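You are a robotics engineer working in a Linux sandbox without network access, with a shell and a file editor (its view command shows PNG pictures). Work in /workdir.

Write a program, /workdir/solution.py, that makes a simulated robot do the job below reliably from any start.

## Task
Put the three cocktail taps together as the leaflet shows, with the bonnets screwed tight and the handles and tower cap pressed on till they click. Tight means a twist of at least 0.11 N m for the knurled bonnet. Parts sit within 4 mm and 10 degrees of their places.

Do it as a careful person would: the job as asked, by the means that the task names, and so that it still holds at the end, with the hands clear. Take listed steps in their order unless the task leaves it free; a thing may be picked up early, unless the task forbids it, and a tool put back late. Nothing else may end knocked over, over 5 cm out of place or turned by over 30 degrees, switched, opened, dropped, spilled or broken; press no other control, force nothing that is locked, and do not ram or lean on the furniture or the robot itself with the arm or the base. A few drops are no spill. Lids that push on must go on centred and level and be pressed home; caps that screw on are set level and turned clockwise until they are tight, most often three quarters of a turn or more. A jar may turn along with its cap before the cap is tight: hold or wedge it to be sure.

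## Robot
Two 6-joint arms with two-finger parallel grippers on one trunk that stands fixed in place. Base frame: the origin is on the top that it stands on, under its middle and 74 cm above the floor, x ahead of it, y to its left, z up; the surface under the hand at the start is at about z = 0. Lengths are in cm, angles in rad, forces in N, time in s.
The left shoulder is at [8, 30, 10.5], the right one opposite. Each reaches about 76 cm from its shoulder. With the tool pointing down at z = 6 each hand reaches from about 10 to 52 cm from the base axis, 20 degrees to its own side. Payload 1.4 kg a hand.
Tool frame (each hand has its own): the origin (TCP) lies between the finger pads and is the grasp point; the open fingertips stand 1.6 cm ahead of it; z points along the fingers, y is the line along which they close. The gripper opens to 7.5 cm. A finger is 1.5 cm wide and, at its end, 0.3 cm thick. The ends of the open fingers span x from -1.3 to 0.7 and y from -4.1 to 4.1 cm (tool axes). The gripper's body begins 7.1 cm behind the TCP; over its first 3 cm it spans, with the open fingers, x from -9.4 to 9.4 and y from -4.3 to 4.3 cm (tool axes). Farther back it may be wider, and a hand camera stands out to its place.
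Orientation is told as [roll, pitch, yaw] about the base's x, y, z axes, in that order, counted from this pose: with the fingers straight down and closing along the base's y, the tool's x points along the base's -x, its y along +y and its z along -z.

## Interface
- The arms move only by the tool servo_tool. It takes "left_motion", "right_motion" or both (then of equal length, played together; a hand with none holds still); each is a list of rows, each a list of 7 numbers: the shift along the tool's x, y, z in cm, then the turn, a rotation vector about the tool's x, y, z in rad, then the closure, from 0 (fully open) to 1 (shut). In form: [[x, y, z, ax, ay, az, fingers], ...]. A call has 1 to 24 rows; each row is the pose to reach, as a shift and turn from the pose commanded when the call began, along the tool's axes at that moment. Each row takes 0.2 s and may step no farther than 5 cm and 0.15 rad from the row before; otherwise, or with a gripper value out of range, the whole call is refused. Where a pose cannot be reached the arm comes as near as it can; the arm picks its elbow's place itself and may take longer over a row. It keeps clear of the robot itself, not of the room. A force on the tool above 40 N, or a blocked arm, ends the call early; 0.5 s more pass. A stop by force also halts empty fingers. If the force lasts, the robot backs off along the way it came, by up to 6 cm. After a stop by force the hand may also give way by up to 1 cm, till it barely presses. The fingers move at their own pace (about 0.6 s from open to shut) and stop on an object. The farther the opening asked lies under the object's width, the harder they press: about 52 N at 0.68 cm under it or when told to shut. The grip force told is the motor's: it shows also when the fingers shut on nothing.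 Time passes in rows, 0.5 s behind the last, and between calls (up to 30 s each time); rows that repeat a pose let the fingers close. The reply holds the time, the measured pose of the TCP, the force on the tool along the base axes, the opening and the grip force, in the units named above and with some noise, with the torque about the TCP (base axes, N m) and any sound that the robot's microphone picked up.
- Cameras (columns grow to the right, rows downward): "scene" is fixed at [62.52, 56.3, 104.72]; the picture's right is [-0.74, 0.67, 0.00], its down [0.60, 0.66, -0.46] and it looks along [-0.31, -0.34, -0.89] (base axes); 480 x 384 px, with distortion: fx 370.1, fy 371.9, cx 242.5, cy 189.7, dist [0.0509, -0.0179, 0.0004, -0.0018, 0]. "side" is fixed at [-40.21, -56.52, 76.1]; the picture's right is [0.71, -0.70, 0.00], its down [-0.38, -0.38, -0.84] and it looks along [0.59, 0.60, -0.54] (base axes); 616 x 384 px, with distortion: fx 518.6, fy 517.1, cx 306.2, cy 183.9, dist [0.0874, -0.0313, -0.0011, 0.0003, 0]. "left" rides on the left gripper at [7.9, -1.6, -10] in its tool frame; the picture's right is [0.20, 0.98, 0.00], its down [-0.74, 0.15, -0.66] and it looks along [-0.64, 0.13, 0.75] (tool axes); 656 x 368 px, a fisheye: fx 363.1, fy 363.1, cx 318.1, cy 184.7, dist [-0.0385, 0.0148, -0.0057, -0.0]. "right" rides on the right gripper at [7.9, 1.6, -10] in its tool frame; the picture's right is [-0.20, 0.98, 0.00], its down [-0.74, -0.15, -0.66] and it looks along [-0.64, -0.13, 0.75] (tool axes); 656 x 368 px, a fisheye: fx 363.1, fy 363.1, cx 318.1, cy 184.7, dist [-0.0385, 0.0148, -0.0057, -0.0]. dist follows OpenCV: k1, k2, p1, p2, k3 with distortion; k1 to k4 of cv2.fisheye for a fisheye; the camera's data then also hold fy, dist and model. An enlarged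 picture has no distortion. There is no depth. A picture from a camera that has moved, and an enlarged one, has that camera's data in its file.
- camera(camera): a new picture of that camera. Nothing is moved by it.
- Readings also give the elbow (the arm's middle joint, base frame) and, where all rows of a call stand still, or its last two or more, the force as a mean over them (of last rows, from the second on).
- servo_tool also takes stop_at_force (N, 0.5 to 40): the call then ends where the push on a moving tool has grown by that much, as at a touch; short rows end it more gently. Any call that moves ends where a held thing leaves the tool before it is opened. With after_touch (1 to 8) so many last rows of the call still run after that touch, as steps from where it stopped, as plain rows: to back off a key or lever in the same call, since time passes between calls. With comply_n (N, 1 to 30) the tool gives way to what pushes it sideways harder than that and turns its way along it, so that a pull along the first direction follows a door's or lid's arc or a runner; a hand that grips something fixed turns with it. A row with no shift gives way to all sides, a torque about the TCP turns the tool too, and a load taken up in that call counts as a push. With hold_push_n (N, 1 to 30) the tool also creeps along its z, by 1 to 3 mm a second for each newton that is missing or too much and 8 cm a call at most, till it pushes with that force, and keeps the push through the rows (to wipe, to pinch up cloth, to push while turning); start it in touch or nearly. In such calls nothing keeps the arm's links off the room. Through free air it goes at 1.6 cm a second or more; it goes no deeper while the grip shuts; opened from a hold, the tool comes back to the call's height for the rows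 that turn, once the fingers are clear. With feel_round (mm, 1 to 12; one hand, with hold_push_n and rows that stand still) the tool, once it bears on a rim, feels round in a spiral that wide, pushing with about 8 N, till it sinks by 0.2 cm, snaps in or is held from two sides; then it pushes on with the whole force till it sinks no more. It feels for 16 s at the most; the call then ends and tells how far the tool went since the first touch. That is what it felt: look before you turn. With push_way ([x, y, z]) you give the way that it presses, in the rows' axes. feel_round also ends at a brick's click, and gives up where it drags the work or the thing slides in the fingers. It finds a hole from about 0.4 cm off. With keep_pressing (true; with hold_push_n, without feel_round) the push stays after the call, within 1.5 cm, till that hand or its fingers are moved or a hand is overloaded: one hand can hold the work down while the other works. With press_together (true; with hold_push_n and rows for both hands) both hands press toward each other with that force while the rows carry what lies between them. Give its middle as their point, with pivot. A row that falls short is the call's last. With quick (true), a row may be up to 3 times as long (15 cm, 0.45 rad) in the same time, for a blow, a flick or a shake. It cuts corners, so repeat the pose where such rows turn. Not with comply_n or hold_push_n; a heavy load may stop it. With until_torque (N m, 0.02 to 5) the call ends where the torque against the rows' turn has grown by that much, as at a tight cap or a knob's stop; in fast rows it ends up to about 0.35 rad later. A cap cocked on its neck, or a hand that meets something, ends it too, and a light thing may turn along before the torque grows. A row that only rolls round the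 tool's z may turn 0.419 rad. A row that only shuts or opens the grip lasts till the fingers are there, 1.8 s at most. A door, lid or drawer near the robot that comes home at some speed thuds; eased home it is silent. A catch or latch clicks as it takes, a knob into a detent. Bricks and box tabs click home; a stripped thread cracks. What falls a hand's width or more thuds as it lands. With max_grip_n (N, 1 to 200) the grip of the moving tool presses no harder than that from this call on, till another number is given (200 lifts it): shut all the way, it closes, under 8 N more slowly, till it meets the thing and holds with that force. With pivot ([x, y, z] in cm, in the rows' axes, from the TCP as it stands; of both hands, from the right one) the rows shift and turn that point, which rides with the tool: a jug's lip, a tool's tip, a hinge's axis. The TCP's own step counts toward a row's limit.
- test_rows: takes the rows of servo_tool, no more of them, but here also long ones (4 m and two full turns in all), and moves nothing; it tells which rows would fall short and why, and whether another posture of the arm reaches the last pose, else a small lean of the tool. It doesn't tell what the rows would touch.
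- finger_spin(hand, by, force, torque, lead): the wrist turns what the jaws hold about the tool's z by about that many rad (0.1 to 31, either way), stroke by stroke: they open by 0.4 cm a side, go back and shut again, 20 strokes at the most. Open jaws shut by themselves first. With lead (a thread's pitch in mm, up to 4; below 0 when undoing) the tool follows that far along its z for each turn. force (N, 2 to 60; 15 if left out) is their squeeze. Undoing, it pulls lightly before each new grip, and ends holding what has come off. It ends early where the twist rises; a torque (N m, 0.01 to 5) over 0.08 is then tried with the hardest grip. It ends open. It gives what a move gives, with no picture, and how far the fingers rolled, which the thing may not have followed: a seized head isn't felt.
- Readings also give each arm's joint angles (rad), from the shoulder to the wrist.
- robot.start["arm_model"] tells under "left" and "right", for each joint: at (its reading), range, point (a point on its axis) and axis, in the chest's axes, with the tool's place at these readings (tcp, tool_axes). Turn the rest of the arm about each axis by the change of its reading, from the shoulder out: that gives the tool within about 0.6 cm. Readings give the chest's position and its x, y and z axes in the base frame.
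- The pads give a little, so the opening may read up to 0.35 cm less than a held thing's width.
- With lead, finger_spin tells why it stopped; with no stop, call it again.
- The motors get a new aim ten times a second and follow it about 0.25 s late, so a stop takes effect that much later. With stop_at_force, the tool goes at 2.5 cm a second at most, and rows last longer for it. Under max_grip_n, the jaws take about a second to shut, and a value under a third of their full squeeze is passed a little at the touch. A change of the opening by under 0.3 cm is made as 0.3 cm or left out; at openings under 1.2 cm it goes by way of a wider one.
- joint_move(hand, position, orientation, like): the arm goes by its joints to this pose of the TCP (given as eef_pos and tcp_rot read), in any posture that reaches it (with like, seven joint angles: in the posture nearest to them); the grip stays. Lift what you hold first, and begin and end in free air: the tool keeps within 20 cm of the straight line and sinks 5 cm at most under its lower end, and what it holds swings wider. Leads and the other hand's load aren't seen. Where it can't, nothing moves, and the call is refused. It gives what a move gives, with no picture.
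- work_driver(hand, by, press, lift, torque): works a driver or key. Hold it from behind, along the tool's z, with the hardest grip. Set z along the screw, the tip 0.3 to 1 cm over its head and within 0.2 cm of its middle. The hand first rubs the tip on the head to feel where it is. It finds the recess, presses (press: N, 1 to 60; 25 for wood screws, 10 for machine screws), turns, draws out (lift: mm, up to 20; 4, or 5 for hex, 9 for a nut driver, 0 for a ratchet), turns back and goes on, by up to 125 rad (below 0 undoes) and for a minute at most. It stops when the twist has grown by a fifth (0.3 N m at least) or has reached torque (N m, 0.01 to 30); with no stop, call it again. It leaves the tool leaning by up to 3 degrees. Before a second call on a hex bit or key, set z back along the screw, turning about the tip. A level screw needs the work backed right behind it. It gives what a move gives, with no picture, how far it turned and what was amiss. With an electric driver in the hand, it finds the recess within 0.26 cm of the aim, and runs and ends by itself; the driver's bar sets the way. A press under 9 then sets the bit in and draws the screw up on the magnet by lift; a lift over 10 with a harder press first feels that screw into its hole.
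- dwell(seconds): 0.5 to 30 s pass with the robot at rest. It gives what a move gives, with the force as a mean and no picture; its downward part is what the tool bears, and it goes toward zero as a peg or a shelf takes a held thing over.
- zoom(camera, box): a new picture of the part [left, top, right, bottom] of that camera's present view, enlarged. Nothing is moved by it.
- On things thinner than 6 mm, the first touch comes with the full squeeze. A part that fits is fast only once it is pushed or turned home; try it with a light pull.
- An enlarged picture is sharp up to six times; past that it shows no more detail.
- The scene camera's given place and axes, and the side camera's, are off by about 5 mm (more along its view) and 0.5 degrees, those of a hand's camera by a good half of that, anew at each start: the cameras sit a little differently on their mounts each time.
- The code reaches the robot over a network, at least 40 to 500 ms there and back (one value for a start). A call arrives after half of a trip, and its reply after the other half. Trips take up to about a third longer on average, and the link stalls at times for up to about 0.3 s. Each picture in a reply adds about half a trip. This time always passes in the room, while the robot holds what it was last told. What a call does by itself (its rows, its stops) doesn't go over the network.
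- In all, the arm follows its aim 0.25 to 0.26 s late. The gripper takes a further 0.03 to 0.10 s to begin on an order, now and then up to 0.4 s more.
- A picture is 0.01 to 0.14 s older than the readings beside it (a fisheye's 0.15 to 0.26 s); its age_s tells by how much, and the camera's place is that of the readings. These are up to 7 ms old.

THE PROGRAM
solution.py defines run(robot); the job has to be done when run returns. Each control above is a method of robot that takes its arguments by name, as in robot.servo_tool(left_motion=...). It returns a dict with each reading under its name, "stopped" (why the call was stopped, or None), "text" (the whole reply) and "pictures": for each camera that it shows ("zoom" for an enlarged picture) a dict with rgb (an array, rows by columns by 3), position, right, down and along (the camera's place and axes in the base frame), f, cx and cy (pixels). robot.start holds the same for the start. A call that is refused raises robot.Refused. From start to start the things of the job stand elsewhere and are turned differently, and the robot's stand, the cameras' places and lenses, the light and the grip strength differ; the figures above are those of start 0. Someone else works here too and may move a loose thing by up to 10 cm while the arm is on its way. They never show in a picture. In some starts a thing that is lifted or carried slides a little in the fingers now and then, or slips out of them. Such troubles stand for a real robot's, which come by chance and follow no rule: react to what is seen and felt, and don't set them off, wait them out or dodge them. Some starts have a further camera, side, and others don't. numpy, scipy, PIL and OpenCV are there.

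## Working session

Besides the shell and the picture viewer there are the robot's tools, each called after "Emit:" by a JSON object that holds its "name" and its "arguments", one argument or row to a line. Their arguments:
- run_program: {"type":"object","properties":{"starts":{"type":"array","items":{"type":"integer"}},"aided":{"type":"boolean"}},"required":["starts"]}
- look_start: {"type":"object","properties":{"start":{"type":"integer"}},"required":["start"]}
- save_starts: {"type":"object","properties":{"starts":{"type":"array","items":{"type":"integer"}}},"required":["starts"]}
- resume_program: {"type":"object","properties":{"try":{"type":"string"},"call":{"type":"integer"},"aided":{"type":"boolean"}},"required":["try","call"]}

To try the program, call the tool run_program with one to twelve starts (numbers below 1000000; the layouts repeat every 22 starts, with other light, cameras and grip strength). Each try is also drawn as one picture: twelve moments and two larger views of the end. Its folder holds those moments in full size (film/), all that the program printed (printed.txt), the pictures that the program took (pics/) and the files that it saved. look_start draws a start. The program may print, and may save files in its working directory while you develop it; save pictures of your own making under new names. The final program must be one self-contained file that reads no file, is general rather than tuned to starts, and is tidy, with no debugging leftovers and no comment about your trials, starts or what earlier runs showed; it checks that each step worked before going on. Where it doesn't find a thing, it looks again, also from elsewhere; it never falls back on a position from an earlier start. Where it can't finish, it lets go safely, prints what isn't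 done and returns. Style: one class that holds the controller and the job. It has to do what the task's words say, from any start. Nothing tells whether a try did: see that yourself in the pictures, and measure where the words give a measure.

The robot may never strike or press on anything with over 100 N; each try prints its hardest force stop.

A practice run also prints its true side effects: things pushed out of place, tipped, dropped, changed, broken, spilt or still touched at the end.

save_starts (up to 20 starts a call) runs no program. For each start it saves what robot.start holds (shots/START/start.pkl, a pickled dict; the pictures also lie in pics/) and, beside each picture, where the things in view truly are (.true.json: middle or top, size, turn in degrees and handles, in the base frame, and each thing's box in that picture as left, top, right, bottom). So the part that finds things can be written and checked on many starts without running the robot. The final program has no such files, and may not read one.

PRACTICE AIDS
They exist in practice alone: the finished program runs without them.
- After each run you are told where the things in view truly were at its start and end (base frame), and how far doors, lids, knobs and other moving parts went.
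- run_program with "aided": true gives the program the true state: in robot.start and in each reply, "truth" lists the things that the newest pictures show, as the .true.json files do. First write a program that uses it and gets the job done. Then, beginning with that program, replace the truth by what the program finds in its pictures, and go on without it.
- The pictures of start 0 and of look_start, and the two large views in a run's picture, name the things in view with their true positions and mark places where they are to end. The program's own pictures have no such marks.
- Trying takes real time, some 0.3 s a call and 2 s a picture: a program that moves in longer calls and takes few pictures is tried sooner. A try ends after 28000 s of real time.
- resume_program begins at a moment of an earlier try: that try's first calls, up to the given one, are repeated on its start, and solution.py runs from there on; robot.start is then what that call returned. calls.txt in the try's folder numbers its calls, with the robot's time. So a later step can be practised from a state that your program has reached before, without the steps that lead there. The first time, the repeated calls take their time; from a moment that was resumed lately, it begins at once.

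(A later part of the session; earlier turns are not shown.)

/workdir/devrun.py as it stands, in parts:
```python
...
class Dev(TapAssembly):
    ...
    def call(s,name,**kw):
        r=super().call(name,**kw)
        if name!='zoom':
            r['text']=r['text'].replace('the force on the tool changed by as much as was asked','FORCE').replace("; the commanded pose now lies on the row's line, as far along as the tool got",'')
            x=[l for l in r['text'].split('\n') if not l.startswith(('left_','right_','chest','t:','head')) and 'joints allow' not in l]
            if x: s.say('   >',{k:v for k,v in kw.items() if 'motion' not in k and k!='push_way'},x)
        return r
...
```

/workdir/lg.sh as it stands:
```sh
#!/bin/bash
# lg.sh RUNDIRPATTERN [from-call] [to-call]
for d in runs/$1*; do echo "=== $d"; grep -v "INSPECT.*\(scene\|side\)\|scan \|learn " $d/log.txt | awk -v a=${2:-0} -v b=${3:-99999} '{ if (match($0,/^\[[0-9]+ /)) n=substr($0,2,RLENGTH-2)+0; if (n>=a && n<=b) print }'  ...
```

Emit:
{"name": "run_program", "arguments": {
  "starts": [0,1,2,4],
  "aided": true
}}

```text
start 0: the program ran to its end; ended at 1571 s after 834 calls; force stops 0; side effects: none; picture: runs/031_start0/film.png
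truly, at the start (base frame, cm): drip tray middle [20.8, 38.8, 1.1], turned -96.0 degrees; drip grate middle [36.8, 38.4, 1.6], turned -93.0 degrees; negroni badge middle [45.1, -16.4, 4.7], turned -86.0 degrees; valve lever middle [39.4, -9.7, 2.8], turned -86.0 degrees; nylon bush middle [10.6, 6.1, 0.5], turned -78.0 degrees; spritz badge middle [45.5, -23.3, 4.7], turned -86.0 degrees; valve lever middle [39.9, -16.7, 2.8], turned -86.0 degrees; nylon bush middle [11.7, -4.3, 0.5], turned -94.0 degrees; mojito badge middle [44.6, -9.4, 4.7], turned -86.0 degrees; valve lever middle [40.4, -23.7, 2.8], turned -86.0 degrees; nylon bush middle [13.5, -18.1, 0.5], turned -116.0 degrees; tower cap middle [47.0, 30.5, 1.5], turned -90.0 degrees; knurled bonnet middle [30.3, -15.0, 1.1], turned -70.0 degrees; tap handle middle [49.8, -9.0, 5.5], turned -86.0 degrees; knurled bonnet middle [15.4, -22.5, 1.1], turned -93.0 degrees; tap handle middle [50.3, -16.0, 5.5], turned -86.0 degrees
truly, at the end (base frame, cm): drip tray middle [27.4, 10.5, 1.7], turned 90.0 degrees; drip grate middle [27.5, 10.5, 2.6], turned -90.0 degrees; negroni badge middle [34.5, 18.3, 21.9], turned -90.0 degrees; valve lever middle [29.3, 18.3, 20.1], turned -118.0 degrees; nylon bush middle [29.3, 10.5, 19.9], turned -98.0 degrees; spritz badge middle [34.5, 10.5, 21.9], turned -89.0 degrees; nylon bush middle [29.3, 18.4, 19.9], turned -36.0 degrees; mojito badge middle [34.5, 2.7, 21.9], turned -90.0 degrees; valve lever middle [29.3, 2.7, 20.1], turned -37.0 degrees; nylon bush middle [29.3, 2.7, 19.9], turned -78.0 degrees; tower cap middle [39.3, 10.5, 20.5], turned -120.0 degrees; knurled bonnet middle [29.3, 18.3, 19.7], turned -42.0 degrees; tap handle middle [29.3, 2.7, 25.0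], turned -61.0 degrees; knurled bonnet middle [29.3, 2.7, 19.7], turned -31.0 degrees; tap handle middle [29.3, 10.5, 25.0], turned -41.0 degrees; knurled bonnet middle [29.3, 10.5, 19.7], turned -83.0 degrees
calls 834 real 1597

start 1: the program ran to its end; ended at 594 s after 327 calls; force stops 0; side effects: none; picture: runs/031_start1/film.png
truly, at the start (base frame, cm): drip tray middle [25.0, 42.5, 1.1], turned -92.0 degrees; drip grate middle [43.2, 40.5, 1.6], turned -103.0 degrees; negroni badge middle [37.9, -17.5, 4.7], turned -88.0 degrees; valve lever middle [32.5, -10.7, 2.8], turned -88.0 degrees; nylon bush middle [13.6, 2.5, 0.5], turned -62.0 degrees; spritz badge middle [38.2, -24.5, 4.7], turned -88.0 degrees; valve lever middle [32.8, -17.7, 2.8], turned -88.0 degrees; nylon bush middle [21.4, -7.7, 0.5], turned -73.0 degrees; mojito badge middle [37.7, -10.5, 4.7], turned -88.0 degrees; valve lever middle [33.0, -24.7, 2.8], turned -88.0 degrees; nylon bush middle [25.6, -16.0, 0.5], turned -88.0 degrees; tower cap middle [49.5, 19.2, 1.5], turned -125.0 degrees; knurled bonnet middle [16.0, -5.1, 1.1], turned -55.0 degrees; tap handle middle [42.9, -10.4, 5.5], turned -88.0 degrees; knurled bonnet middle [15.4, -21.6, 1.1], turned -109.0 degrees; tap handle middle [43.1, -17.4, 5.5], turned -88.0 degrees
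truly, at the end (base frame, cm): drip tray middle [27.4, 10.4, 1.7], turned 90.0 degrees; drip grate middle [27.5, 10.5, 2.6], turned -89.0 degrees; negroni badge middle [34.5, 18.3, 21.9], turned -90.0 degrees; valve lever middle [29.2, 18.3, 20.1], turned -76.0 degrees; nylon bush middle [13.6, 2.5, 0.5], turned -62.0 degrees; spritz badge middle [34.6, 10.5, 21.9], turned -89.0 degrees; valve lever middle [32.7, -17.7, 2.8], turned -88.0 degrees; nylon bush middle [29.2, 18.3, 19.9], turned -79.0 degrees; mojito badge middle [34.5, 2.7, 21.9], turned -90.0 degrees; valve lever middle [33.0, -24.7, 2.8], turned -88.0 degrees; nylon bush middle [25.6, -16.0, 0.5], turned -88.0 degrees; tower cap middle [39.3, 10.5, 20.5], turned -126.0 degrees; knurled bonnet middle [29.1, 18.3, 20.5], turned -11.0 degrees; tap handle middle [42.9, -10.4, 5.5], turned -88.0 degrees; knurled bonnet middle [15.4, -21.6, 1.1], turned -109.0 degrees; tap handle middle [43.1, -17.4, 5.5], turned -88.0 degrees
323 the bonnet is not where it was
327 no arm can carry the bonnet to its place
327 no arm can carry the bonnet to its place
327 no arm can carry the bonnet to its place
327 no arm can carry the bonnet to its place
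327 no arm can carry the bonnet to its place
327 no arm can carry the bonnet to its place
327 no arm can carry the bonnet to its place
327 no arm can carry the bonnet to its place
Traceback (most recent call last):
  File "solution.py", line 1878, in run
    try: experiment(d)
         ~~~~~~~~~~^^^
  File "solution.py", line 1896, in experiment
    d.say('STEP',kind,goal[:3,3]); d.mount(kind,goal); d.checkpoint('done '+kind)
                                   ~~~~~~~^^^^^^^^^^^
  File "solution.py", line 1760, in mount
    raise Setback("the %s could not be mounted" % kind)
<run_path>.Setback: the bonnet could not be mounted

calls 327 real 624

start 2: the program ran to its end; ended at 561 s after 264 calls; force stops 1, the hardest at 40 N; side effects: none; picture: runs/031_start2/film.png
truly, at the start (base frame, cm): drip tray middle [21.2, 13.6, 1.1], turned -124.0 degrees; drip grate middle [38.3, 21.1, 1.6], turned -93.0 degrees; negroni badge middle [44.9, -36.9, 4.7], turned -90.0 degrees; valve lever middle [39.7, -29.9, 2.8], turned -90.0 degrees; nylon bush middle [25.0, -28.4, 0.5], turned -82.0 degrees; spritz badge middle [44.8, -43.9, 4.7], turned -90.0 degrees; valve lever middle [39.7, -36.9, 2.8], turned -90.0 degrees; nylon bush middle [18.2, -28.8, 0.5], turned -85.0 degrees; mojito badge middle [44.9, -29.9, 4.7], turned -90.0 degrees; valve lever middle [39.6, -43.9, 2.8], turned -90.0 degrees; nylon bush middle [34.0, -49.8, 0.5], turned -83.0 degrees; tower cap middle [48.3, 13.6, 1.5], turned -68.0 degrees; knurled bonnet middle [29.6, -27.4, 1.1], turned -70.0 degrees; tap handle middle [50.1, -29.9, 5.5], turned -90.0 degrees; knurled bonnet middle [16.2, -41.3, 1.1], turned -92.0 degrees; tap handle middle [50.1, -36.9, 5.5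], turned -90.0 degrees
truly, at the end (base frame, cm): drip tray middle [27.4, -9.5, 1.7], turned -90.0 degrees; drip grate middle [27.6, -9.5, 2.6], turned -90.0 degrees; negroni badge middle [22.5, 12.4, 3.3], turned 0.0 degrees; valve lever middle [39.7, -29.9, 2.8], turned -90.0 degrees; nylon bush middle [25.0, -28.4, 0.5], turned -82.0 degrees; spritz badge middle [44.8, -43.9, 4.7], turned -90.0 degrees; valve lever middle [39.7, -36.9, 2.8], turned -90.0 degrees; nylon bush middle [18.2, -28.8, 0.5], turned -85.0 degrees; mojito badge middle [44.9, -29.9, 4.7], turned -90.0 degrees; valve lever middle [39.6, -43.9, 2.8], turned -90.0 degrees; nylon bush middle [34.0, -49.8, 0.5], turned -83.0 degrees; tower cap middle [39.3, -9.5, 20.5], turned -98.0 degrees; knurled bonnet middle [29.6, -27.4, 1.1], turned -70.0 degrees; tap handle middle [50.1, -29.9, 5.5], turned -90.0 degrees; knurled bonnet middle [16.2, -41.3, 1.1], turned -92.0 degrees; tap handle middle [50.1, -36.9, 5.5], turned -90.0 degrees
236 the red lies in the hand so that it cannot be put down
236 the red lies in the hand so that it cannot be put down
264 no arm can carry the red to its place
264 no arm can carry the red to its place
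264 no arm can carry the red to its place
264 no arm can carry the red to its place
264 no arm can carry the red to its place
264 no arm can carry the red to its place
264 no arm can carry the red to its place
Traceback (most recent call last):
  File "solution.py", line 1878, in run
    try: experiment(d)
         ~~~~~~~~~~^^^
  File "solution.py", line 1896, in experiment
    d.say('STEP',kind,goal[:3,3]); d.mount(kind,goal); d.checkpoint('done '+kind)
                                   ~~~~~~~^^^^^^^^^^^
  File "solution.py", line 1760, in mount
    raise Setback("the %s could not be mounted" % kind)
<run_path>.Setback: the red could not be mounted

calls 264 real 558

start 4: the program ran to its end; ended at 315 s after 161 calls; force stops 3, the hardest at 51 N; side effects: taps tower is still touched; picture: runs/031_start4/film.png
truly, at the start (base frame, cm): drip tray middle [23.4, 39.0, 1.1], turned -94.0 degrees; drip grate middle [38.4, 44.4, 1.6], turned -82.0 degrees; negroni badge middle [39.2, -20.4, 4.7], turned -93.0 degrees; valve lever middle [34.4, -13.1, 2.8], turned -93.0 degrees; nylon bush middle [25.0, -6.1, 0.5], turned -103.0 degrees; spritz badge middle [38.8, -27.4, 4.7], turned -93.0 degrees; valve lever middle [34.0, -20.1, 2.8], turned -93.0 degrees; nylon bush middle [26.0, -19.4, 0.5], turned -118.0 degrees; mojito badge middle [39.6, -13.4, 4.7], turned -93.0 degrees; valve lever middle [33.6, -27.1, 2.8], turned -93.0 degrees; nylon bush middle [25.6, -29.6, 0.5], turned -116.0 degrees; tower cap middle [48.9, 32.9, 1.5], turned -88.0 degrees; knurled bonnet middle [10.8, -2.1, 1.1], turned -101.0 degrees; tap handle middle [44.8, -13.7, 5.5], turned -93.0 degrees; knurled bonnet middle [20.5, -12.1, 1.1], turned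 -110.0 degrees; tap handle middle [44.4, -20.7, 5.5], turned -93.0 degrees
truly, at the end (base frame, cm): drip tray middle [45.8, 5.5, 10.7], turned -30.0 degrees; drip grate middle [38.4, 44.4, 1.6], turned -82.0 degrees; negroni badge middle [39.2, -20.4, 4.7], turned -93.0 degrees; valve lever middle [34.4, -13.1, 2.8], turned -93.0 degrees; nylon bush middle [25.0, -6.1, 0.5], turned -103.0 degrees; spritz badge middle [38.8, -27.4, 4.7], turned -93.0 degrees; valve lever middle [34.0, -20.1, 2.8], turned -93.0 degrees; nylon bush middle [26.0, -19.4, 0.5], turned -118.0 degrees; mojito badge middle [39.6, -13.4, 4.7], turned -93.0 degrees; valve lever middle [33.6, -27.1, 2.8], turned -93.0 degrees; nylon bush middle [25.6, -29.6, 0.5], turned -116.0 degrees; tower cap middle [48.9, 32.9, 1.5], turned -88.0 degrees; knurled bonnet middle [10.8, -2.1, 1.1], turned -101.0 degrees; tap handle middle [44.8, -13.7, 5.5], turned -93.0 degrees; knurled bonnet middle [20.5, -12.1, 1.1], turned -110.0 degrees; tap handle middle [44.4, -20.7, 5.5], turned -93.0 degrees
90 the tray slipped out of the fingers
135 the tray is not where it was
159 the tray did not come up: stopped in row 5 (right hand): the force on the tool passed its limit at 51 N (the readings are from after the stop); the commanded pose is now the measured one
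160 the right arm stopped on its way: stopped in row 3 (right hand): the force on the tool passed its limit at 49 N (the readings are from after the stop); the commanded pose is now the measured one
161 the right arm stopped on its way: stopped in row 2 (right hand): the force on the tool passed its limit at 49 N (the readings are from after the stop); the commanded pose is now the measured one
161 a pose is out of the right arm's reach
161 the tray lies in the hand so that it cannot be put down
161 the tray lies in the hand so that it cannot be put down
161 a pose is out of the right arm's reach
Traceback (most recent call last):
  File "solution.py", line 1878, in run
    try: experiment(d)
         ~~~~~~~~~~^^^
  File "solution.py", line 1896, in experiment
    d.say('STEP',kind,goal[:3,3]); d.mount(kind,goal); d.checkpoint('done '+kind)
                                   ~~~~~~~^^^^^^^^^^^
  File "solution.py", line 1760, in mount
    raise Setback("the %s could not be mounted" % kind)
<run_path>.Setback: the tray could not be mounted

calls 161 real 365
```

```bash
cd /workdir; W=175 ./lg.sh 031_start4 55 162| grep -v "^ \|Traceback\|checkpoint"
```

```text
=== runs/031_start4
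[80 156s] INSPECT cap left sure match 0.84 paint 1.0 share 1.0 n 210 at [9.46 22.52 -0.1 ] -0.0 tilt 0.92
[80 156s] STEP tray [-12.1 0. 0.6]
[80 156s] fetch tray left tilt 0.0 w 0.35 [1. 0. 0.]
[84 168s] INSPECT tray left sure match 0.65 paint 0.0 share 0.79 n 202 at [-7.21 31.3 -0.2 ] 175.28 tilt 0.81
[87 174s] approach off mm [-0.2 0.1 0.3] deg [0.1 -0.1 0. ] F [0.9, -0.7, 6.5] T [-0.07, 0.14, -0.01] w 2.53 0.1
[89 178s] lifted off mm [0. 0. 0.] deg [-0. -0. -0.] F [-0.3, -0.9, -3.6] T [0.14, -0.07, 0.03] w 0.26 53.4
[89 178s] detour left 70 129 57 9.1
[90 193s] > {} ['stopped in row 23 (left hand): the held thing left the tool; the commanded pose is now the measured one']
[90 193s] SETBACK the tray slipped out of the fingers true [46.9, 8.7, 10.7] [0.0, 21.4] -22.0 122
[95 206s] SCAN 95 right tray 0
[97 210s] SCAN 97 right tray 3
[98 210s] INSPECT tray right no match 0.54 paint 0.0 share 1.0 n 187 at [-5.07 -9.23 0.79] 89.83 tilt 9.61
[99 210s] INSPECT tray right no match 0.49 paint 0.0 share 0.91 n 226 at [-8.19 -18.32 0.62] 90.16 tilt 9.76
[100 210s] INSPECT tray right no match 0.49 paint 0.0 share 0.96 n 236 at [-10.02 -9.39 1.55] 90.4 tilt 7.18
[104 225s] SCAN 104 left tray 3
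[105 225s] INSPECT tray left no match 0.38 paint 0.0 share 0.76 n 215 at [7.79 6.7 0.37] 156.17 tilt 5.88
[106 225s] INSPECT tray left no match 0.58 paint 0.0 share 0.65 n 155 at [2.8 0.69 0.72] 66.33 tilt 4.15
[107 225s] INSPECT tray left no match 0.36 paint 0.0 share 0.74 n 164 at [2.96 -9.14 0.19] 66.26 tilt 2.49
[109 233s] SCAN 109 left tray 3
[110 233s] INSPECT tray left no match 0.24 paint 0.0 share 0.75 n 112 at [2.71 -19.22 0.01] 15.06 tilt 0.81
[111 233s] INSPECT tray left no match 0.14 paint 0.0 share 0.93 n 238 at [11.96 -18.8 0.25] 3.48 tilt 6.36
[112 233s] INSPECT tray left no match 0.36 paint 0.0 share 0.89 n 218 at [10.85 -11.91 0.2 ] 173.0 tilt 1.85
[113 233s] SCAN 113 scene tray 3
[117 233s] SCAN 117 side tray 3
[121 233s] SCAN 121 scene tray 3
[125 233s] SCAN 125 side tray 3
[130 257s] SCAN 130 left tray 3
[131 257s] INSPECT tray left no match 0.44 paint 0.0 share 0.82 n 221 at [17.27 3.36 -0.14] 167.04 tilt 7.46
[132 257s] INSPECT tray left sure match 0.73 paint 0.0 share 0.73 n 165 at [-0.79 -2.25 2.04] 0.54 tilt 1.68
[132 257s] fetch tray left tilt 0.0 w 0.35 [1. 0. 0.]
[135 266s] INSPECT tray left no match 0.5 paint 0.0 share 0.48 n 125 at [-0.95 -2.6 1.77] -1.17 tilt 3.33
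[135 266s] SETBACK the tray is not where it was true [47.2, 14.0, 12.2] [0.0, 24.5] -5.0 86
[138 271s] SCAN 138 left tray 3
[139 271s] INSPECT tray left no match 0.37 paint 0.0 share 0.84 n 218 at [5.72 -5.75 0.82] 150.08 tilt 6.7
[140 271s] INSPECT tray left no match 0.37 paint 0.0 share 0.9 n 235 at [4.33 -8.16 1.32] 150.14 tilt 6.51
[141 271s] INSPECT tray left no match 0.52 paint 0.0 share 0.67 n 174 at [0.89 3.82 0.47] 150.1 tilt 2.62
[143 278s] SCAN 143 left tray 3
[144 278s] INSPECT tray left no match 0.85 paint 0.0 share 0.36 n 73 at [-2.36 -1.42 2.18] 0.53 tilt 17.16
[145 278s] INSPECT tray left no match 0.63 paint 0.0 share 0.8 n 195 at [-4.92 -8.94 1.49] 90.17 tilt 1.02
[146 278s] INSPECT tray left no match 0.46 paint 0.0 share 0.95 n 254 at [-5.2 -17.95 0.83] 90.14 tilt 3.96
[148 285s] SCAN 148 left tray 3
[149 285s] INSPECT tray left sure match 0.84 paint 0.0 share 0.83 n 216 at [-12.53 -0.28 1.04] -0.38 tilt 2.54
[149 285s] fetch tray right tilt 30.0 w 0.35 [0. 1. 0.]
[154 302s] INSPECT tray right sure match 0.85 paint 0.0 share 0.72 n 134 at [-12.37 -1.82 0.68] -179.99 tilt 3.3
[157 309s] approach off mm [0.1 -0.6 0.2] deg [0.1 0. -0. ] F [0.0, 1.2, 1.8] T [0.0, 0.03, -0.03] w 2.5 0.0
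[159 312s] > {} ['stops so far: 1, the hardest at 51 N', 'stopped in row 5 (right hand): the force on the tool passed its limit at 51 N (the readings are from after the stop);
[159 312s] SETBACK the tray did not come up: stopped in row 5 (right hand): the force on the tool passed its limit at 51 N (the readings are from after the stop); the commande
[160 313s] > {} ['stops so far: 2, the hardest at 51 N', 'stopped in row 3 (right hand): the force on the tool passed its limit at 49 N (the readings are from after the stop);
[160 313s] SETBACK the right arm stopped on its way: stopped in row 3 (right hand): the force on the tool passed its limit at 49 N (the readings are from after the stop); the 
[161 315s] > {} ['stops so far: 3, the hardest at 51 N', 'stopped in row 2 (right hand): the force on the tool passed its limit at 49 N (the readings are from after the stop);
[161 315s] SETBACK the right arm stopped on its way: stopped in row 2 (right hand): the force on the tool passed its limit at 49 N (the readings are from after the stop); the 
[161 315s] SETBACK a pose is out of the right arm's reach true [45.8, 5.5, 10.7] [0.0, 21.4] -30.0 122
[161 315s] SETBACK the tray lies in the hand so that it cannot be put down true [45.8, 5.5, 10.7] [0.0, 21.4] -30.0 122
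[161 315s] SETBACK the tray lies in the hand so that it cannot be put down true [45.8, 5.5, 10.7] [0.0, 21.4] -30.0 122
[161 315s] SETBACK a pose is out of the right arm's reach true [45.8, 5.5, 10.7] [0.0, 21.4] -30.0 122
<run_path>.Setback: the tray could not be mounted
```

```bash
cd /workdir && W=175 ./lg.sh 031_start2 195 265| grep -v "^ \|Traceback\|checkpoint" | head -50;  W=175 ./lg.sh 031_start1 296 327| grep -v "^ \|Traceback\|checkpoint" | head -40
```

```text
=== runs/031_start2
[195 405s] > {} ['stops so far: 1, the hardest at 40 N']
[195 405s] approach off mm [-0.4 0. -0.4] deg [-0.1 -0.1 0.1] F [-0.1, -0.4, 0.6] T [-0.02, 0.02, 0.01] w 7.48 0.0
[196 406s] > {'max_grip_n': 60} ['stops so far: 1, the hardest at 40 N']
[197 409s] > {} ['stops so far: 1, the hardest at 40 N']
[197 409s] lifted off mm [0. 0. 0.] deg [0. 0. -0.] F [-0.7, 0.1, -2.4] T [-0.02, -0.04, -0.03] w 5.25 57.2
[198 413s] > {} ['stops so far: 1, the hardest at 40 N']
[199 413s] measure_grip match 0.71 316 moved mm [0.8 -0.7 0.6] deg [1.2 1. 0. ]
[200 415s] > {} ['stops so far: 1, the hardest at 40 N']
[201 415s] sight_place match 0.73 271 moved mm [-0.3 2. 0.1] deg [-0.2 -0.2 0.1]
[202 415s] cross_view match 0.79 102 moved mm [-0.7 1.2 0.7] deg [-0. 0. 0.]
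[202 415s] CROSS cap left hand [-0.13 0.02 21.84] both [-0.23 0.12 21.89] z [0.41 -0.5 ] true [39.0, -9.3, 21.8] [20.4, 23.3] -98.0 0
[203 418s] > {} ['stops so far: 1, the hardest at 40 N']
[204 419s] > {} ['stops so far: 1, the hardest at 40 N']
[204 419s] approach off mm [-0.4 0.1 0.9] deg [0. 0. 0.1] F [3.0, -3.1, 1.8] T [0.01, 0.07, -0.02] w 5.25 57.0
[205 422s] > {'stop_at_force': 10} ['stops so far: 1, the hardest at 40 N', 'stopped in row 9 (left hand): FORCE']
[205 422s] low off mm [1. 0.2 10.2] deg [-1.2 -1. 0.1] F [0.3, 0.1, 2.1] T [-0.04, -0.03, -0.02] w 5.25 57.1
[205 422s] true [39.3, -9.5, 21.2] [19.6, 22.9] -98.0 3
[206 427s] > {} ['stops so far: 1, the hardest at 40 N']
[207 429s] > {'stop_at_force': 10} ['stops so far: 1, the hardest at 40 N']
[207 429s] low off mm [-0.1 -0.4 4. ] deg [-0.6 -0.4 0.1] F [1.3, -1.7, 6.7] T [0.13, 0.17, -0.01] w 5.25 57.1
[207 429s] true [39.3, -9.5, 20.6] [19.0, 22.2] -98.0 2
[208 429s] measure_grip match 0.75 241 moved mm [0.4 -0.2 -0.4] deg [0.6 0.4 0.1]
[208 429s] release off mm [0.3 -0.6 0.7] deg [0. -0.1 0.2] F [1.3, -1.7, 6.7] T [0.13, 0.17, -0.01] w 5.25 57.1
[208 429s] true [39.3, -9.5, 20.6] [19.0, 22.2] -98.0 2
[209 432s] > {} ['stops so far: 1, the hardest at 40 N']
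[210 434s] > {} ['stops so far: 1, the hardest at 40 N']
[211 434s] sight_place match 0.72 241 moved mm [0. -1.4 -1.4] deg [0.1 0. -0.2]
[212 434s] sight_on_tower match 0.79 218 moved mm [-0.1 0. 3. ] deg [0.4 0.4 -0. ]
[212 434s] SEEN cap True [-0.02 0.01 19.3 ] [0.2 0.6 -50. ] tilt 0.58 true [39.3, -9.5, 20.6] [19.1, 22.0] -98.0 0
[212 434s] prod right [0.33 0.19 22.93] z [0.56 0.32 -0.77]
[213 440s] > {} ['stops so far: 1, the hardest at 40 N']
[214 442s] > {} ['stops so far: 1, the hardest at 40 N']
[215 445s] > {} ['stops so far: 1, the hardest at 40 N']
[216 445s] sight_place match 0.79 138 moved mm [-1. 0.9 -1. ] deg [0.2 0.1 0. ]
[217 445s] sight_on_tower match 0.8 239 moved mm [0.2 0.3 2.8] deg [-0.1 -0.3 0. ]
[217 445s] SEEN cap True [0.03 0.03 19.28] [-0.1 -0.3 0. ] tilt 0.33 true [39.3, -9.5, 20.6] [19.1, 22.0] -98.0 0
[218 450s] > {} ['stops so far: 1, the hardest at 40 N']
[219 451s] > {} ['stops so far: 1, the hardest at 40 N']
[220 452s] > {} ['stops so far: 1, the hardest at 40 N']
[220 452s] approach off mm [0.7 -0.1 -0.5] deg [-0.1 -0.3 -0.1] F [1.5, 2.0, 1.1] T [-0.03, 0.01, 0.03] w 0.0 44.2
[221 453s] > {} ['stops so far: 1, the hardest at 40 N']
[221 453s] push [-0.62 -0.45 23.58] [0.55 0.31 -0.77] [-0.4, -0.6, 3.0] true [39.3, -9.5, 20.6] [19.1, 22.0] -98.0 0
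[222 455s] > {} ['stops so far: 1, the hardest at 40 N']
[222 455s] push [-0.6 -0.48 23.44] [0.55 0.31 -0.77] [-0.1, -0.4, 12.6] true [39.3, -9.5, 20.6] [19.1, 22.0] -98.0 0
[223 456s] > {} ['heard: snap', 'stops so far: 1, the hardest at 40 N']
[223 456s] push [-0.82 -0.38 23.14] [0.56 0.3 -0.77] [-1.8, -3.1, 17.4] true [39.3, -9.5, 20.5] [19.0, 21.9] -98.0 0
[224 458s] > {} ['stops so far: 1, the hardest at 40 N']
[224 458s] push [-0.45 -0.31 23.97] [0.57 0.31 -0.76] [-1.8, -1.1, -2.8] true [39.3, -9.5, 20.5] [19.0, 21.9] -98.0 0
[225 460s] > {} ['stops so far: 1, the hardest at 40 N']
=== runs/031_start1
[296 532s] sight_on_tower match 0.72 290 moved mm [-0.2 -0.3 0.6] deg [-0.1 -0.1 -0. ]
[296 532s] SEEN bush True [-10.05 7.77 19.46] [-0.1 -0.1 -30. ] tilt 0.17 true [29.3, 18.3, 19.9] [19.4, 20.4] -60.0 0
[296 532s] STEP bonnet [-10.03 7.8 19.1 ]
[296 532s] fetch bonnet left tilt 25.0 w 2.9 [0. 0. 0.]
[299 541s] INSPECT bonnet left sure match 0.65 paint 1.0 share 1.0 n 294 at [-23.42 -15.83 0.04] -80.0 tilt 0.45
[303 548s] approach off mm [0.4 0.1 -0.3] deg [-0.1 0.1 -0.1] F [-1.6, 2.1, -0.1] T [0.0, 0.0, 0.04] w 5.13 0.0
[305 552s] lifted off mm [0. 0. 0.] deg [-0. -0. -0.] F [0.1, -1.3, -2.5] T [-0.02, 0.01, -0.02] w 2.77 35.0
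[307 556s] measure_grip match 0.63 343 moved mm [0. 0.9 0. ] deg [-1.2 -1.8 -0. ]
[309 558s] sight_place match 0.79 852 moved mm [0.3 0.1 -0.6] deg [0. -0.1 -0.1]
[309 558s] CROSS bonnet left hand [-10.09 7.75 24.46] both [-10.09 7.75 24.46] z [0.33 -0.2 ] true [29.0, 18.3, 24.5] [23.4, 25.6] -10.0 1
[312 563s] approach off mm [-0.2 0.4 -0.1] deg [-0.1 0. 0.2] F [-0.7, 0.1, -2.0] T [-0.04, 0.05, -0.01] w 2.75 33.1
[313 567s] > {'stop_at_force': 10} ['stopped in row 14 (left hand): FORCE']
[313 567s] low off mm [1.1 -0.4 15.6] deg [-0.3 -0.5 0.1] F [-2.4, 1.5, -1.7] T [-0.02, -0.02, -0.02] w 2.75 33.4
[313 567s] true [29.2, 18.3, 21.5] [20.4, 22.6] -10.0 0
[315 574s] > {'stop_at_force': 10} ['stopped in row 5 (left hand): FORCE']
[315 574s] low off mm [-0.1 0.4 5.4] deg [-0.1 -0.4 -0.2] F [-2.3, 1.4, -1.6] T [0.01, -0.06, -0.02] w 2.75 32.9
[315 574s] true [29.1, 18.3, 20.5] [19.4, 21.6] -11.0 0
[316 574s] measure_grip match 0.62 322 moved mm [0.1 0. 0. ] deg [-0. -0.2 0. ]
[316 574s] release off mm [-0. 0.4 2.5] deg [-0.1 -0.6 -0.2] F [-2.3, 1.4, -1.6] T [0.01, -0.06, -0.02] w 2.75 32.9
[316 574s] true [29.1, 18.3, 20.5] [19.4, 21.6] -11.0 0
[319 577s] sight_place match 0.78 873 moved mm [1. 1.5 0.1] deg [-0.2 -0. 0.1]
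[320 577s] sight_on_tower match 0.69 315 moved mm [-0.7 -0.6 1.8] deg [-0.6 -3.1 0. ]
[320 577s] SEEN bonnet True [-10.04 7.73 19.28] [0.2 -3.2 -30. ] tilt 3.18 true [29.1, 18.3, 20.5] [19.3, 21.6] -11.0 2
[322 583s] sight_place match 0.79 347 moved mm [-0.1 0. -0.1] deg [-0. -0. 0.2]
[323 583s] sight_on_tower match 0.4 321 moved mm [0. 1.6 9.6] deg [1.8 5. 0. ]
[323 583s] SEEN bonnet False [-10.03 7.8 19.1 ] [0. 0. 0.] tilt 0.0 true [29.1, 18.3, 20.5] [19.3, 21.6] -11.0 2
[323 583s] SETBACK the bonnet is not where it was true [29.1, 18.3, 20.5] [19.3, 21.6] -11.0 2
[326 589s] SCAN 326 left bonnet 3
[327 589s] INSPECT bonnet left sure match 0.72 paint 0.0 share 0.79 n 168 at [-3.2 16.77 0.88] -60.04 tilt 96.33
[327 589s] SETBACK no arm can carry the bonnet to its place true [29.1, 18.3, 20.5] [19.3, 21.6] -11.0 2
[327 589s] SETBACK no arm can carry the bonnet to its place true [29.1, 18.3, 20.5] [19.3, 21.6] -11.0 2
[327 589s] SETBACK no arm can carry the bonnet to its place true [29.1, 18.3, 20.5] [19.3, 21.6] -11.0 2
[327 589s] SETBACK no arm can carry the bonnet to its place true [29.1, 18.3, 20.5] [19.3, 21.6] -11.0 2
[327 589s] SETBACK no arm can carry the bonnet to its place true [29.1, 18.3, 20.5] [19.3, 21.6] -11.0 2
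[327 589s] SETBACK no arm can carry the bonnet to its place true [29.1, 18.3, 20.5] [19.3, 21.6] -11.0 2
[327 589s] SETBACK no arm can carry the bonnet to its place true [29.1, 18.3, 20.5] [19.3, 21.6] -11.0 2
[327 589s] SETBACK no arm can carry the bonnet to its place true [29.1, 18.3, 20.5] [19.3, 21.6] -11.0 2
<run_path>.Setback: the bonnet could not be mounted
```

View /workdir/runs/031_start4/film.png

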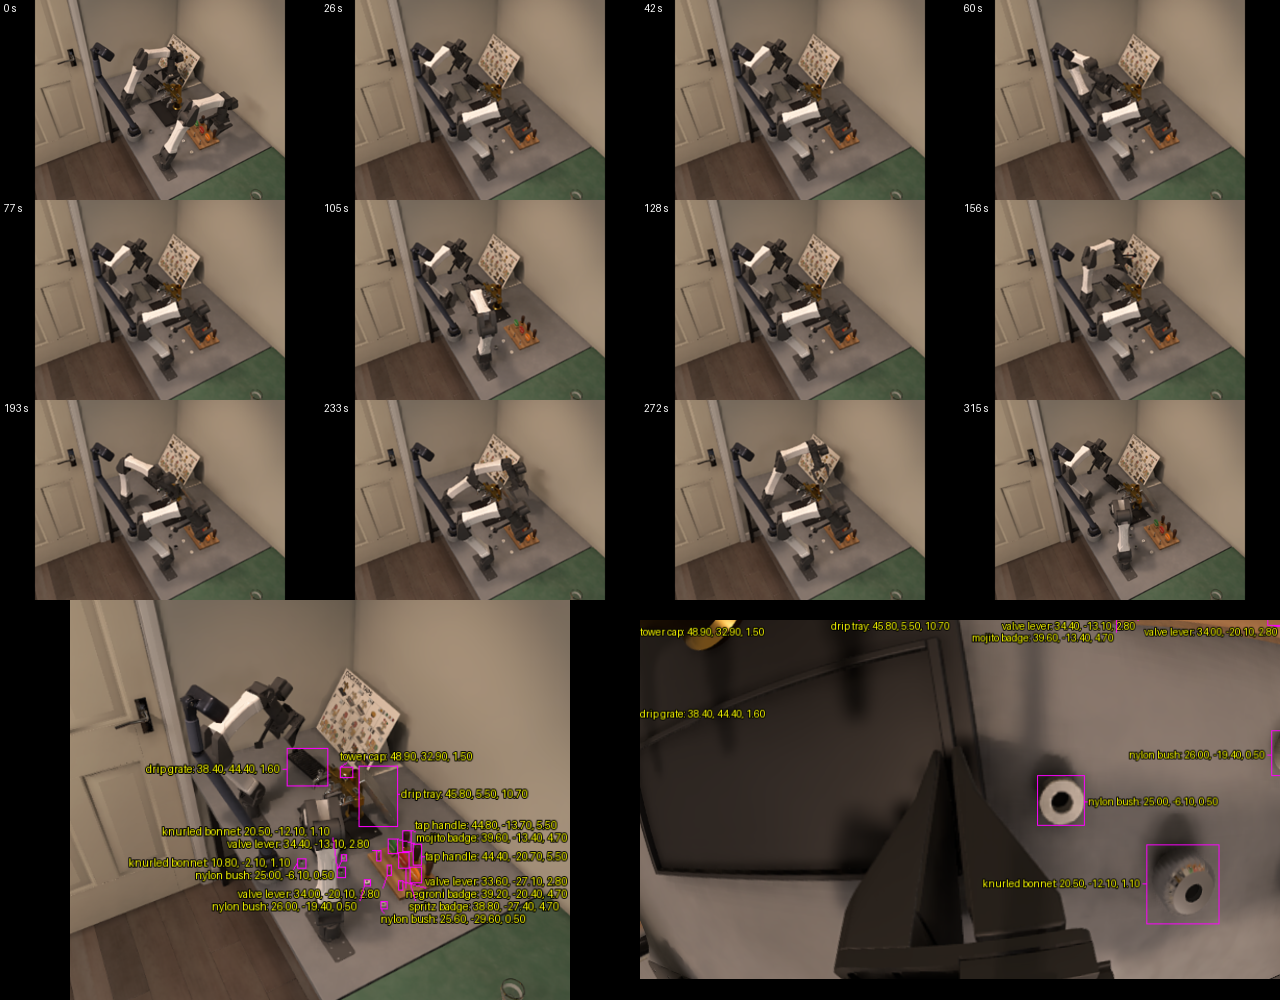

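```bash
cd /workdir && sed -i "s/if not l.startswith(('left_','right_','chest','t:','head'))/if not l.startswith(('left_','right_','chest','t:','head','stops so'))/" devrun.py; W=175 ./lg.sh 031_start2 55 240| grep -v "^ \|Traceback\|checkpoint\|> {[^}]*} \['stops so far: 1, the hardest at 40 N'\]" | awk '/limit/{f=1} {a[NR]=$0} f&&!g{for(i=NR-8;i<NR;i++)print a[i]; g=NR} g&&NR<g+5{print} /STEP (red|or|gr)/&&g{h=1} h{print}'
```

```text
=== runs/031_start2
[58 99s] STEP tray [-12.1 0. 0.6]
[58 99s] fetch tray left tilt 10.0 w 0.35 [1. 0. 0.]
[63 112s] INSPECT tray left sure match 0.83 paint 0.0 share 0.78 n 199 at [-18.45 22.6 -0.32] 145.94 tilt 0.83
[68 121s] approach off mm [-0.2 0.2 1.3] deg [0.3 0.1 0.2] F [-4.5, 0.2, 16.9] T [-0.03, -0.27, -0.03] w 2.48 0.1
[69 122s] > {'max_grip_n': 200} ['stops so far: 1, the hardest at 40 N', 'stopped in row 1 (left hand): the force on the tool passed its limit at 40 N (the readings are from a
[70 124s] lifted off mm [0. 0. 0.] deg [0. -0. -0.] F [-0.3, -0.6, -3.7] T [0.01, 0.06, 0.01] w 0.25 57.1
[72 128s] sight_place match 0.85 96 moved mm [-2.1 -0.4 -0.4] deg [-0.3 0.1 -0.2]
[75 133s] approach off mm [0.3 -0.2 1.4] deg [-0.1 -0.1 -0.1] F [0.0, -1.6, -1.4] T [0.01, 0.12, 0.02] w 0.25 56.9
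[76 135s] low off mm [-0.1 -0.5 0.3] deg [-0.3 -0.1 -0.1] F [-0.1, -1.3, 0.5] T [-0.14, 0.05, 0.0] w 0.25 57.0
[151 305s] STEP grate [-12.1 0. 1. ]
[151 305s] fetch grate left tilt 40.0 w 1.05 [0. 1. 0.]
[155 315s] INSPECT grate left sure match 0.83 paint 0.64 share 0.65 n 680 at [-1.28 31.09 0.06] -3.18 tilt 0.45
[159 322s] approach off mm [0.2 0.5 0.3] deg [0.2 -0.2 0. ] F [-0.2, -0.2, 0.5] T [-0.01, 0.02, 0.0] w 3.19 0.1
[161 326s] lifted off mm [0. 0. 0.] deg [-0. 0. -0.] F [0.5, -0.2, -1.4] T [0.1, -0.03, -0.03] w 1.03 56.6
[163 333s] sight_place match 0.8 183 moved mm [1.3 0.9 0.8] deg [0.4 -0.2 0. ]
[168 341s] approach off mm [0.5 -0.3 -0.5] deg [0. 0.1 0.1] F [0.0, 0.5, -1.4] T [0.07, 0.0, 0.0] w 1.03 57.2
[169 342s] > {'stop_at_force': 8} ['stops so far: 1, the hardest at 40 N', 'stopped in row 4 (left hand): FORCE']
[169 342s] low off mm [0.5 0.6 2.3] deg [0.1 0.1 -0.1] F [-0.8, -0.8, 0.9] T [0.02, 0.02, 0.0] w 1.03 56.5
[169 342s] true [27.4, -5.6, 4.3] [2.6, 6.0] -90.0 1
[169 342s] release off mm [0.5 0.6 -0.2] deg [0.1 0.1 -0.1] F [-0.8, -0.8, 0.9] T [0.02, 0.02, 0.0] w 1.03 56.5
[169 342s] true [27.4, -5.6, 4.3] [2.6, 6.0] -90.0 1
[174 351s] sight_place match 0.77 627 moved mm [1. -0.4 -0.5] deg [-0.1 0.1 0. ]
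[175 351s] sight_long match 0.8 1265 moved mm [2.2 -6.6 11.3] deg [5.2 -0. -0.1]
[175 351s] SEEN grate [-11.89 3.39 2.14] up [-0.01 -5.21] yaw -0.14 true [27.5, -6.3, 3.6] [1.0, 6.3] -90.0 5
[175 351s] nudge [-0.22 -3.78 0.01]
[175 351s] prod right [-11.63 15.86 5.36] z [0.5 -0.15 -0.85]
[179 368s] sight_place match 0.79 410 moved mm [-2.2 -0.9 -3. ] deg [-0.1 -0.1 0.2]
[181 373s] approach off mm [0.3 0.6 2.9] deg [-0.1 0.3 -0. ] F [-0.4, -0.6, 0.5] T [-0.02, -0.02, -0.03] w 0.0 43.7
[185 382s] nudged [-0.01 -3.77 -0.34] 0.0
[188 388s] sight_place match 0.84 548 moved mm [1.1 -0.7 -1.2] deg [-0. -0.2 -0.1]
[189 388s] sight_long match 0.8 1133 moved mm [-0.5 3.5 0.6] deg [-0.4 1.5 -0.2]
[189 388s] SEEN grate [-11.99 -0.04 1.06] up [1.51 0.37] yaw -0.3 true [27.6, -9.5, 2.6] [1.0, 4.2] -90.0 0
[189 388s] STEP cap [0. 0. 19.]
[189 388s] fetch cap left tilt 40.0 w 5.4 [0. 0. 0.]
[192 399s] INSPECT cap left sure match 0.76 paint 0.5 share 1.0 n 267 at [8.84 23.58 0.05] -20.0 tilt 0.4
[195 405s] approach off mm [-0.4 0. -0.4] deg [-0.1 -0.1 0.1] F [-0.1, -0.4, 0.6] T [-0.02, 0.02, 0.01] w 7.48 0.0
[197 409s] lifted off mm [0. 0. 0.] deg [0. 0. -0.] F [-0.7, 0.1, -2.4] T [-0.02, -0.04, -0.03] w 5.25 57.2
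[199 413s] measure_grip match 0.71 316 moved mm [0.8 -0.7 0.6] deg [1.2 1. 0. ]
[201 415s] sight_place match 0.73 271 moved mm [-0.3 2. 0.1] deg [-0.2 -0.2 0.1]
[202 415s] cross_view match 0.79 102 moved mm [-0.7 1.2 0.7] deg [-0. 0. 0.]
[202 415s] CROSS cap left hand [-0.13 0.02 21.84] both [-0.23 0.12 21.89] z [0.41 -0.5 ] true [39.0, -9.3, 21.8] [20.4, 23.3] -98.0 0
[204 419s] approach off mm [-0.4 0.1 0.9] deg [0. 0. 0.1] F [3.0, -3.1, 1.8] T [0.01, 0.07, -0.02] w 5.25 57.0
[205 422s] > {'stop_at_force': 10} ['stops so far: 1, the hardest at 40 N', 'stopped in row 9 (left hand): FORCE']
[205 422s] low off mm [1. 0.2 10.2] deg [-1.2 -1. 0.1] F [0.3, 0.1, 2.1] T [-0.04, -0.03, -0.02] w 5.25 57.1
[205 422s] true [39.3, -9.5, 21.2] [19.6, 22.9] -98.0 3
[207 429s] low off mm [-0.1 -0.4 4. ] deg [-0.6 -0.4 0.1] F [1.3, -1.7, 6.7] T [0.13, 0.17, -0.01] w 5.25 57.1
[207 429s] true [39.3, -9.5, 20.6] [19.0, 22.2] -98.0 2
[208 429s] measure_grip match 0.75 241 moved mm [0.4 -0.2 -0.4] deg [0.6 0.4 0.1]
[208 429s] release off mm [0.3 -0.6 0.7] deg [0. -0.1 0.2] F [1.3, -1.7, 6.7] T [0.13, 0.17, -0.01] w 5.25 57.1
[208 429s] true [39.3, -9.5, 20.6] [19.0, 22.2] -98.0 2
[211 434s] sight_place match 0.72 241 moved mm [0. -1.4 -1.4] deg [0.1 0. -0.2]
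[212 434s] sight_on_tower match 0.79 218 moved mm [-0.1 0. 3. ] deg [0.4 0.4 -0. ]
[212 434s] SEEN cap True [-0.02 0.01 19.3 ] [0.2 0.6 -50. ] tilt 0.58 true [39.3, -9.5, 20.6] [19.1, 22.0] -98.0 0
[212 434s] prod right [0.33 0.19 22.93] z [0.56 0.32 -0.77]
[216 445s] sight_place match 0.79 138 moved mm [-1. 0.9 -1. ] deg [0.2 0.1 0. ]
[217 445s] sight_on_tower match 0.8 239 moved mm [0.2 0.3 2.8] deg [-0.1 -0.3 0. ]
[217 445s] SEEN cap True [0.03 0.03 19.28] [-0.1 -0.3 0. ] tilt 0.33 true [39.3, -9.5, 20.6] [19.1, 22.0] -98.0 0
[220 452s] approach off mm [0.7 -0.1 -0.5] deg [-0.1 -0.3 -0.1] F [1.5, 2.0, 1.1] T [-0.03, 0.01, 0.03] w 0.0 44.2
[221 453s] push [-0.62 -0.45 23.58] [0.55 0.31 -0.77] [-0.4, -0.6, 3.0] true [39.3, -9.5, 20.6] [19.1, 22.0] -98.0 0
[222 455s] push [-0.6 -0.48 23.44] [0.55 0.31 -0.77] [-0.1, -0.4, 12.6] true [39.3, -9.5, 20.6] [19.1, 22.0] -98.0 0
[223 456s] > {} ['heard: snap', 'stops so far: 1, the hardest at 40 N']
[223 456s] push [-0.82 -0.38 23.14] [0.56 0.3 -0.77] [-1.8, -3.1, 17.4] true [39.3, -9.5, 20.5] [19.0, 21.9] -98.0 0
[224 458s] push [-0.45 -0.31 23.97] [0.57 0.31 -0.76] [-1.8, -1.1, -2.8] true [39.3, -9.5, 20.5] [19.0, 21.9] -98.0 0
[225 460s] pressed true [39.3, -9.5, 20.5] [19.0, 21.9] -98.0 0
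[225 460s] STEP red [-4.79 7.8 18.6 ]
[225 460s] fetch red right tilt 40.0 w 5.0 [0. 0. 0.]
[228 466s] INSPECT red right sure match 0.83 paint 1.0 share 0.83 n 200 at [5.5 -27.44 1.37] -0.36 tilt 0.35
[234 476s] approach off mm [1.2 -0.5 0.4] deg [-0.2 -0.3 -0.2] F [-2.7, 0.3, -1.7] T [-0.06, -0.01, 0.02] w 6.26 0.1
[236 481s] lifted off mm [0. 0. 0.] deg [-0. -0. -0.] F [-0.3, -0.2, -2.6] T [-0.02, -0.03, -0.01] w 4.89 34.5
[236 481s] SETBACK the red lies in the hand so that it cannot be put down true [44.7, -36.9, 8.1] [4.8, 11.3] -90.0 0
[236 481s] SETBACK the red lies in the hand so that it cannot be put down true [44.7, -36.9, 8.1] [4.8, 11.3] -90.0 0
[236 481s] detour right 62 91 40 2.2
[239 494s] low off mm [0.3 -0.5 1.7] deg [0.1 -0.3 0. ] F [0.3, -1.1, 2.1] T [-0.08, 0.09, -0.03] w 4.89 34.2
[239 494s] true [22.5, 12.4, 3.3] [0.0, 6.5] 0.0 0
[239 494s] release off mm [0.3 -0.5 -1.3] deg [0.1 -0.3 0. ] F [0.3, -1.1, 2.1] T [-0.08, 0.09, -0.03] w 4.89 34.2
[239 494s] true [22.5, 12.4, 3.3] [0.0, 6.5] 0.0 0
```

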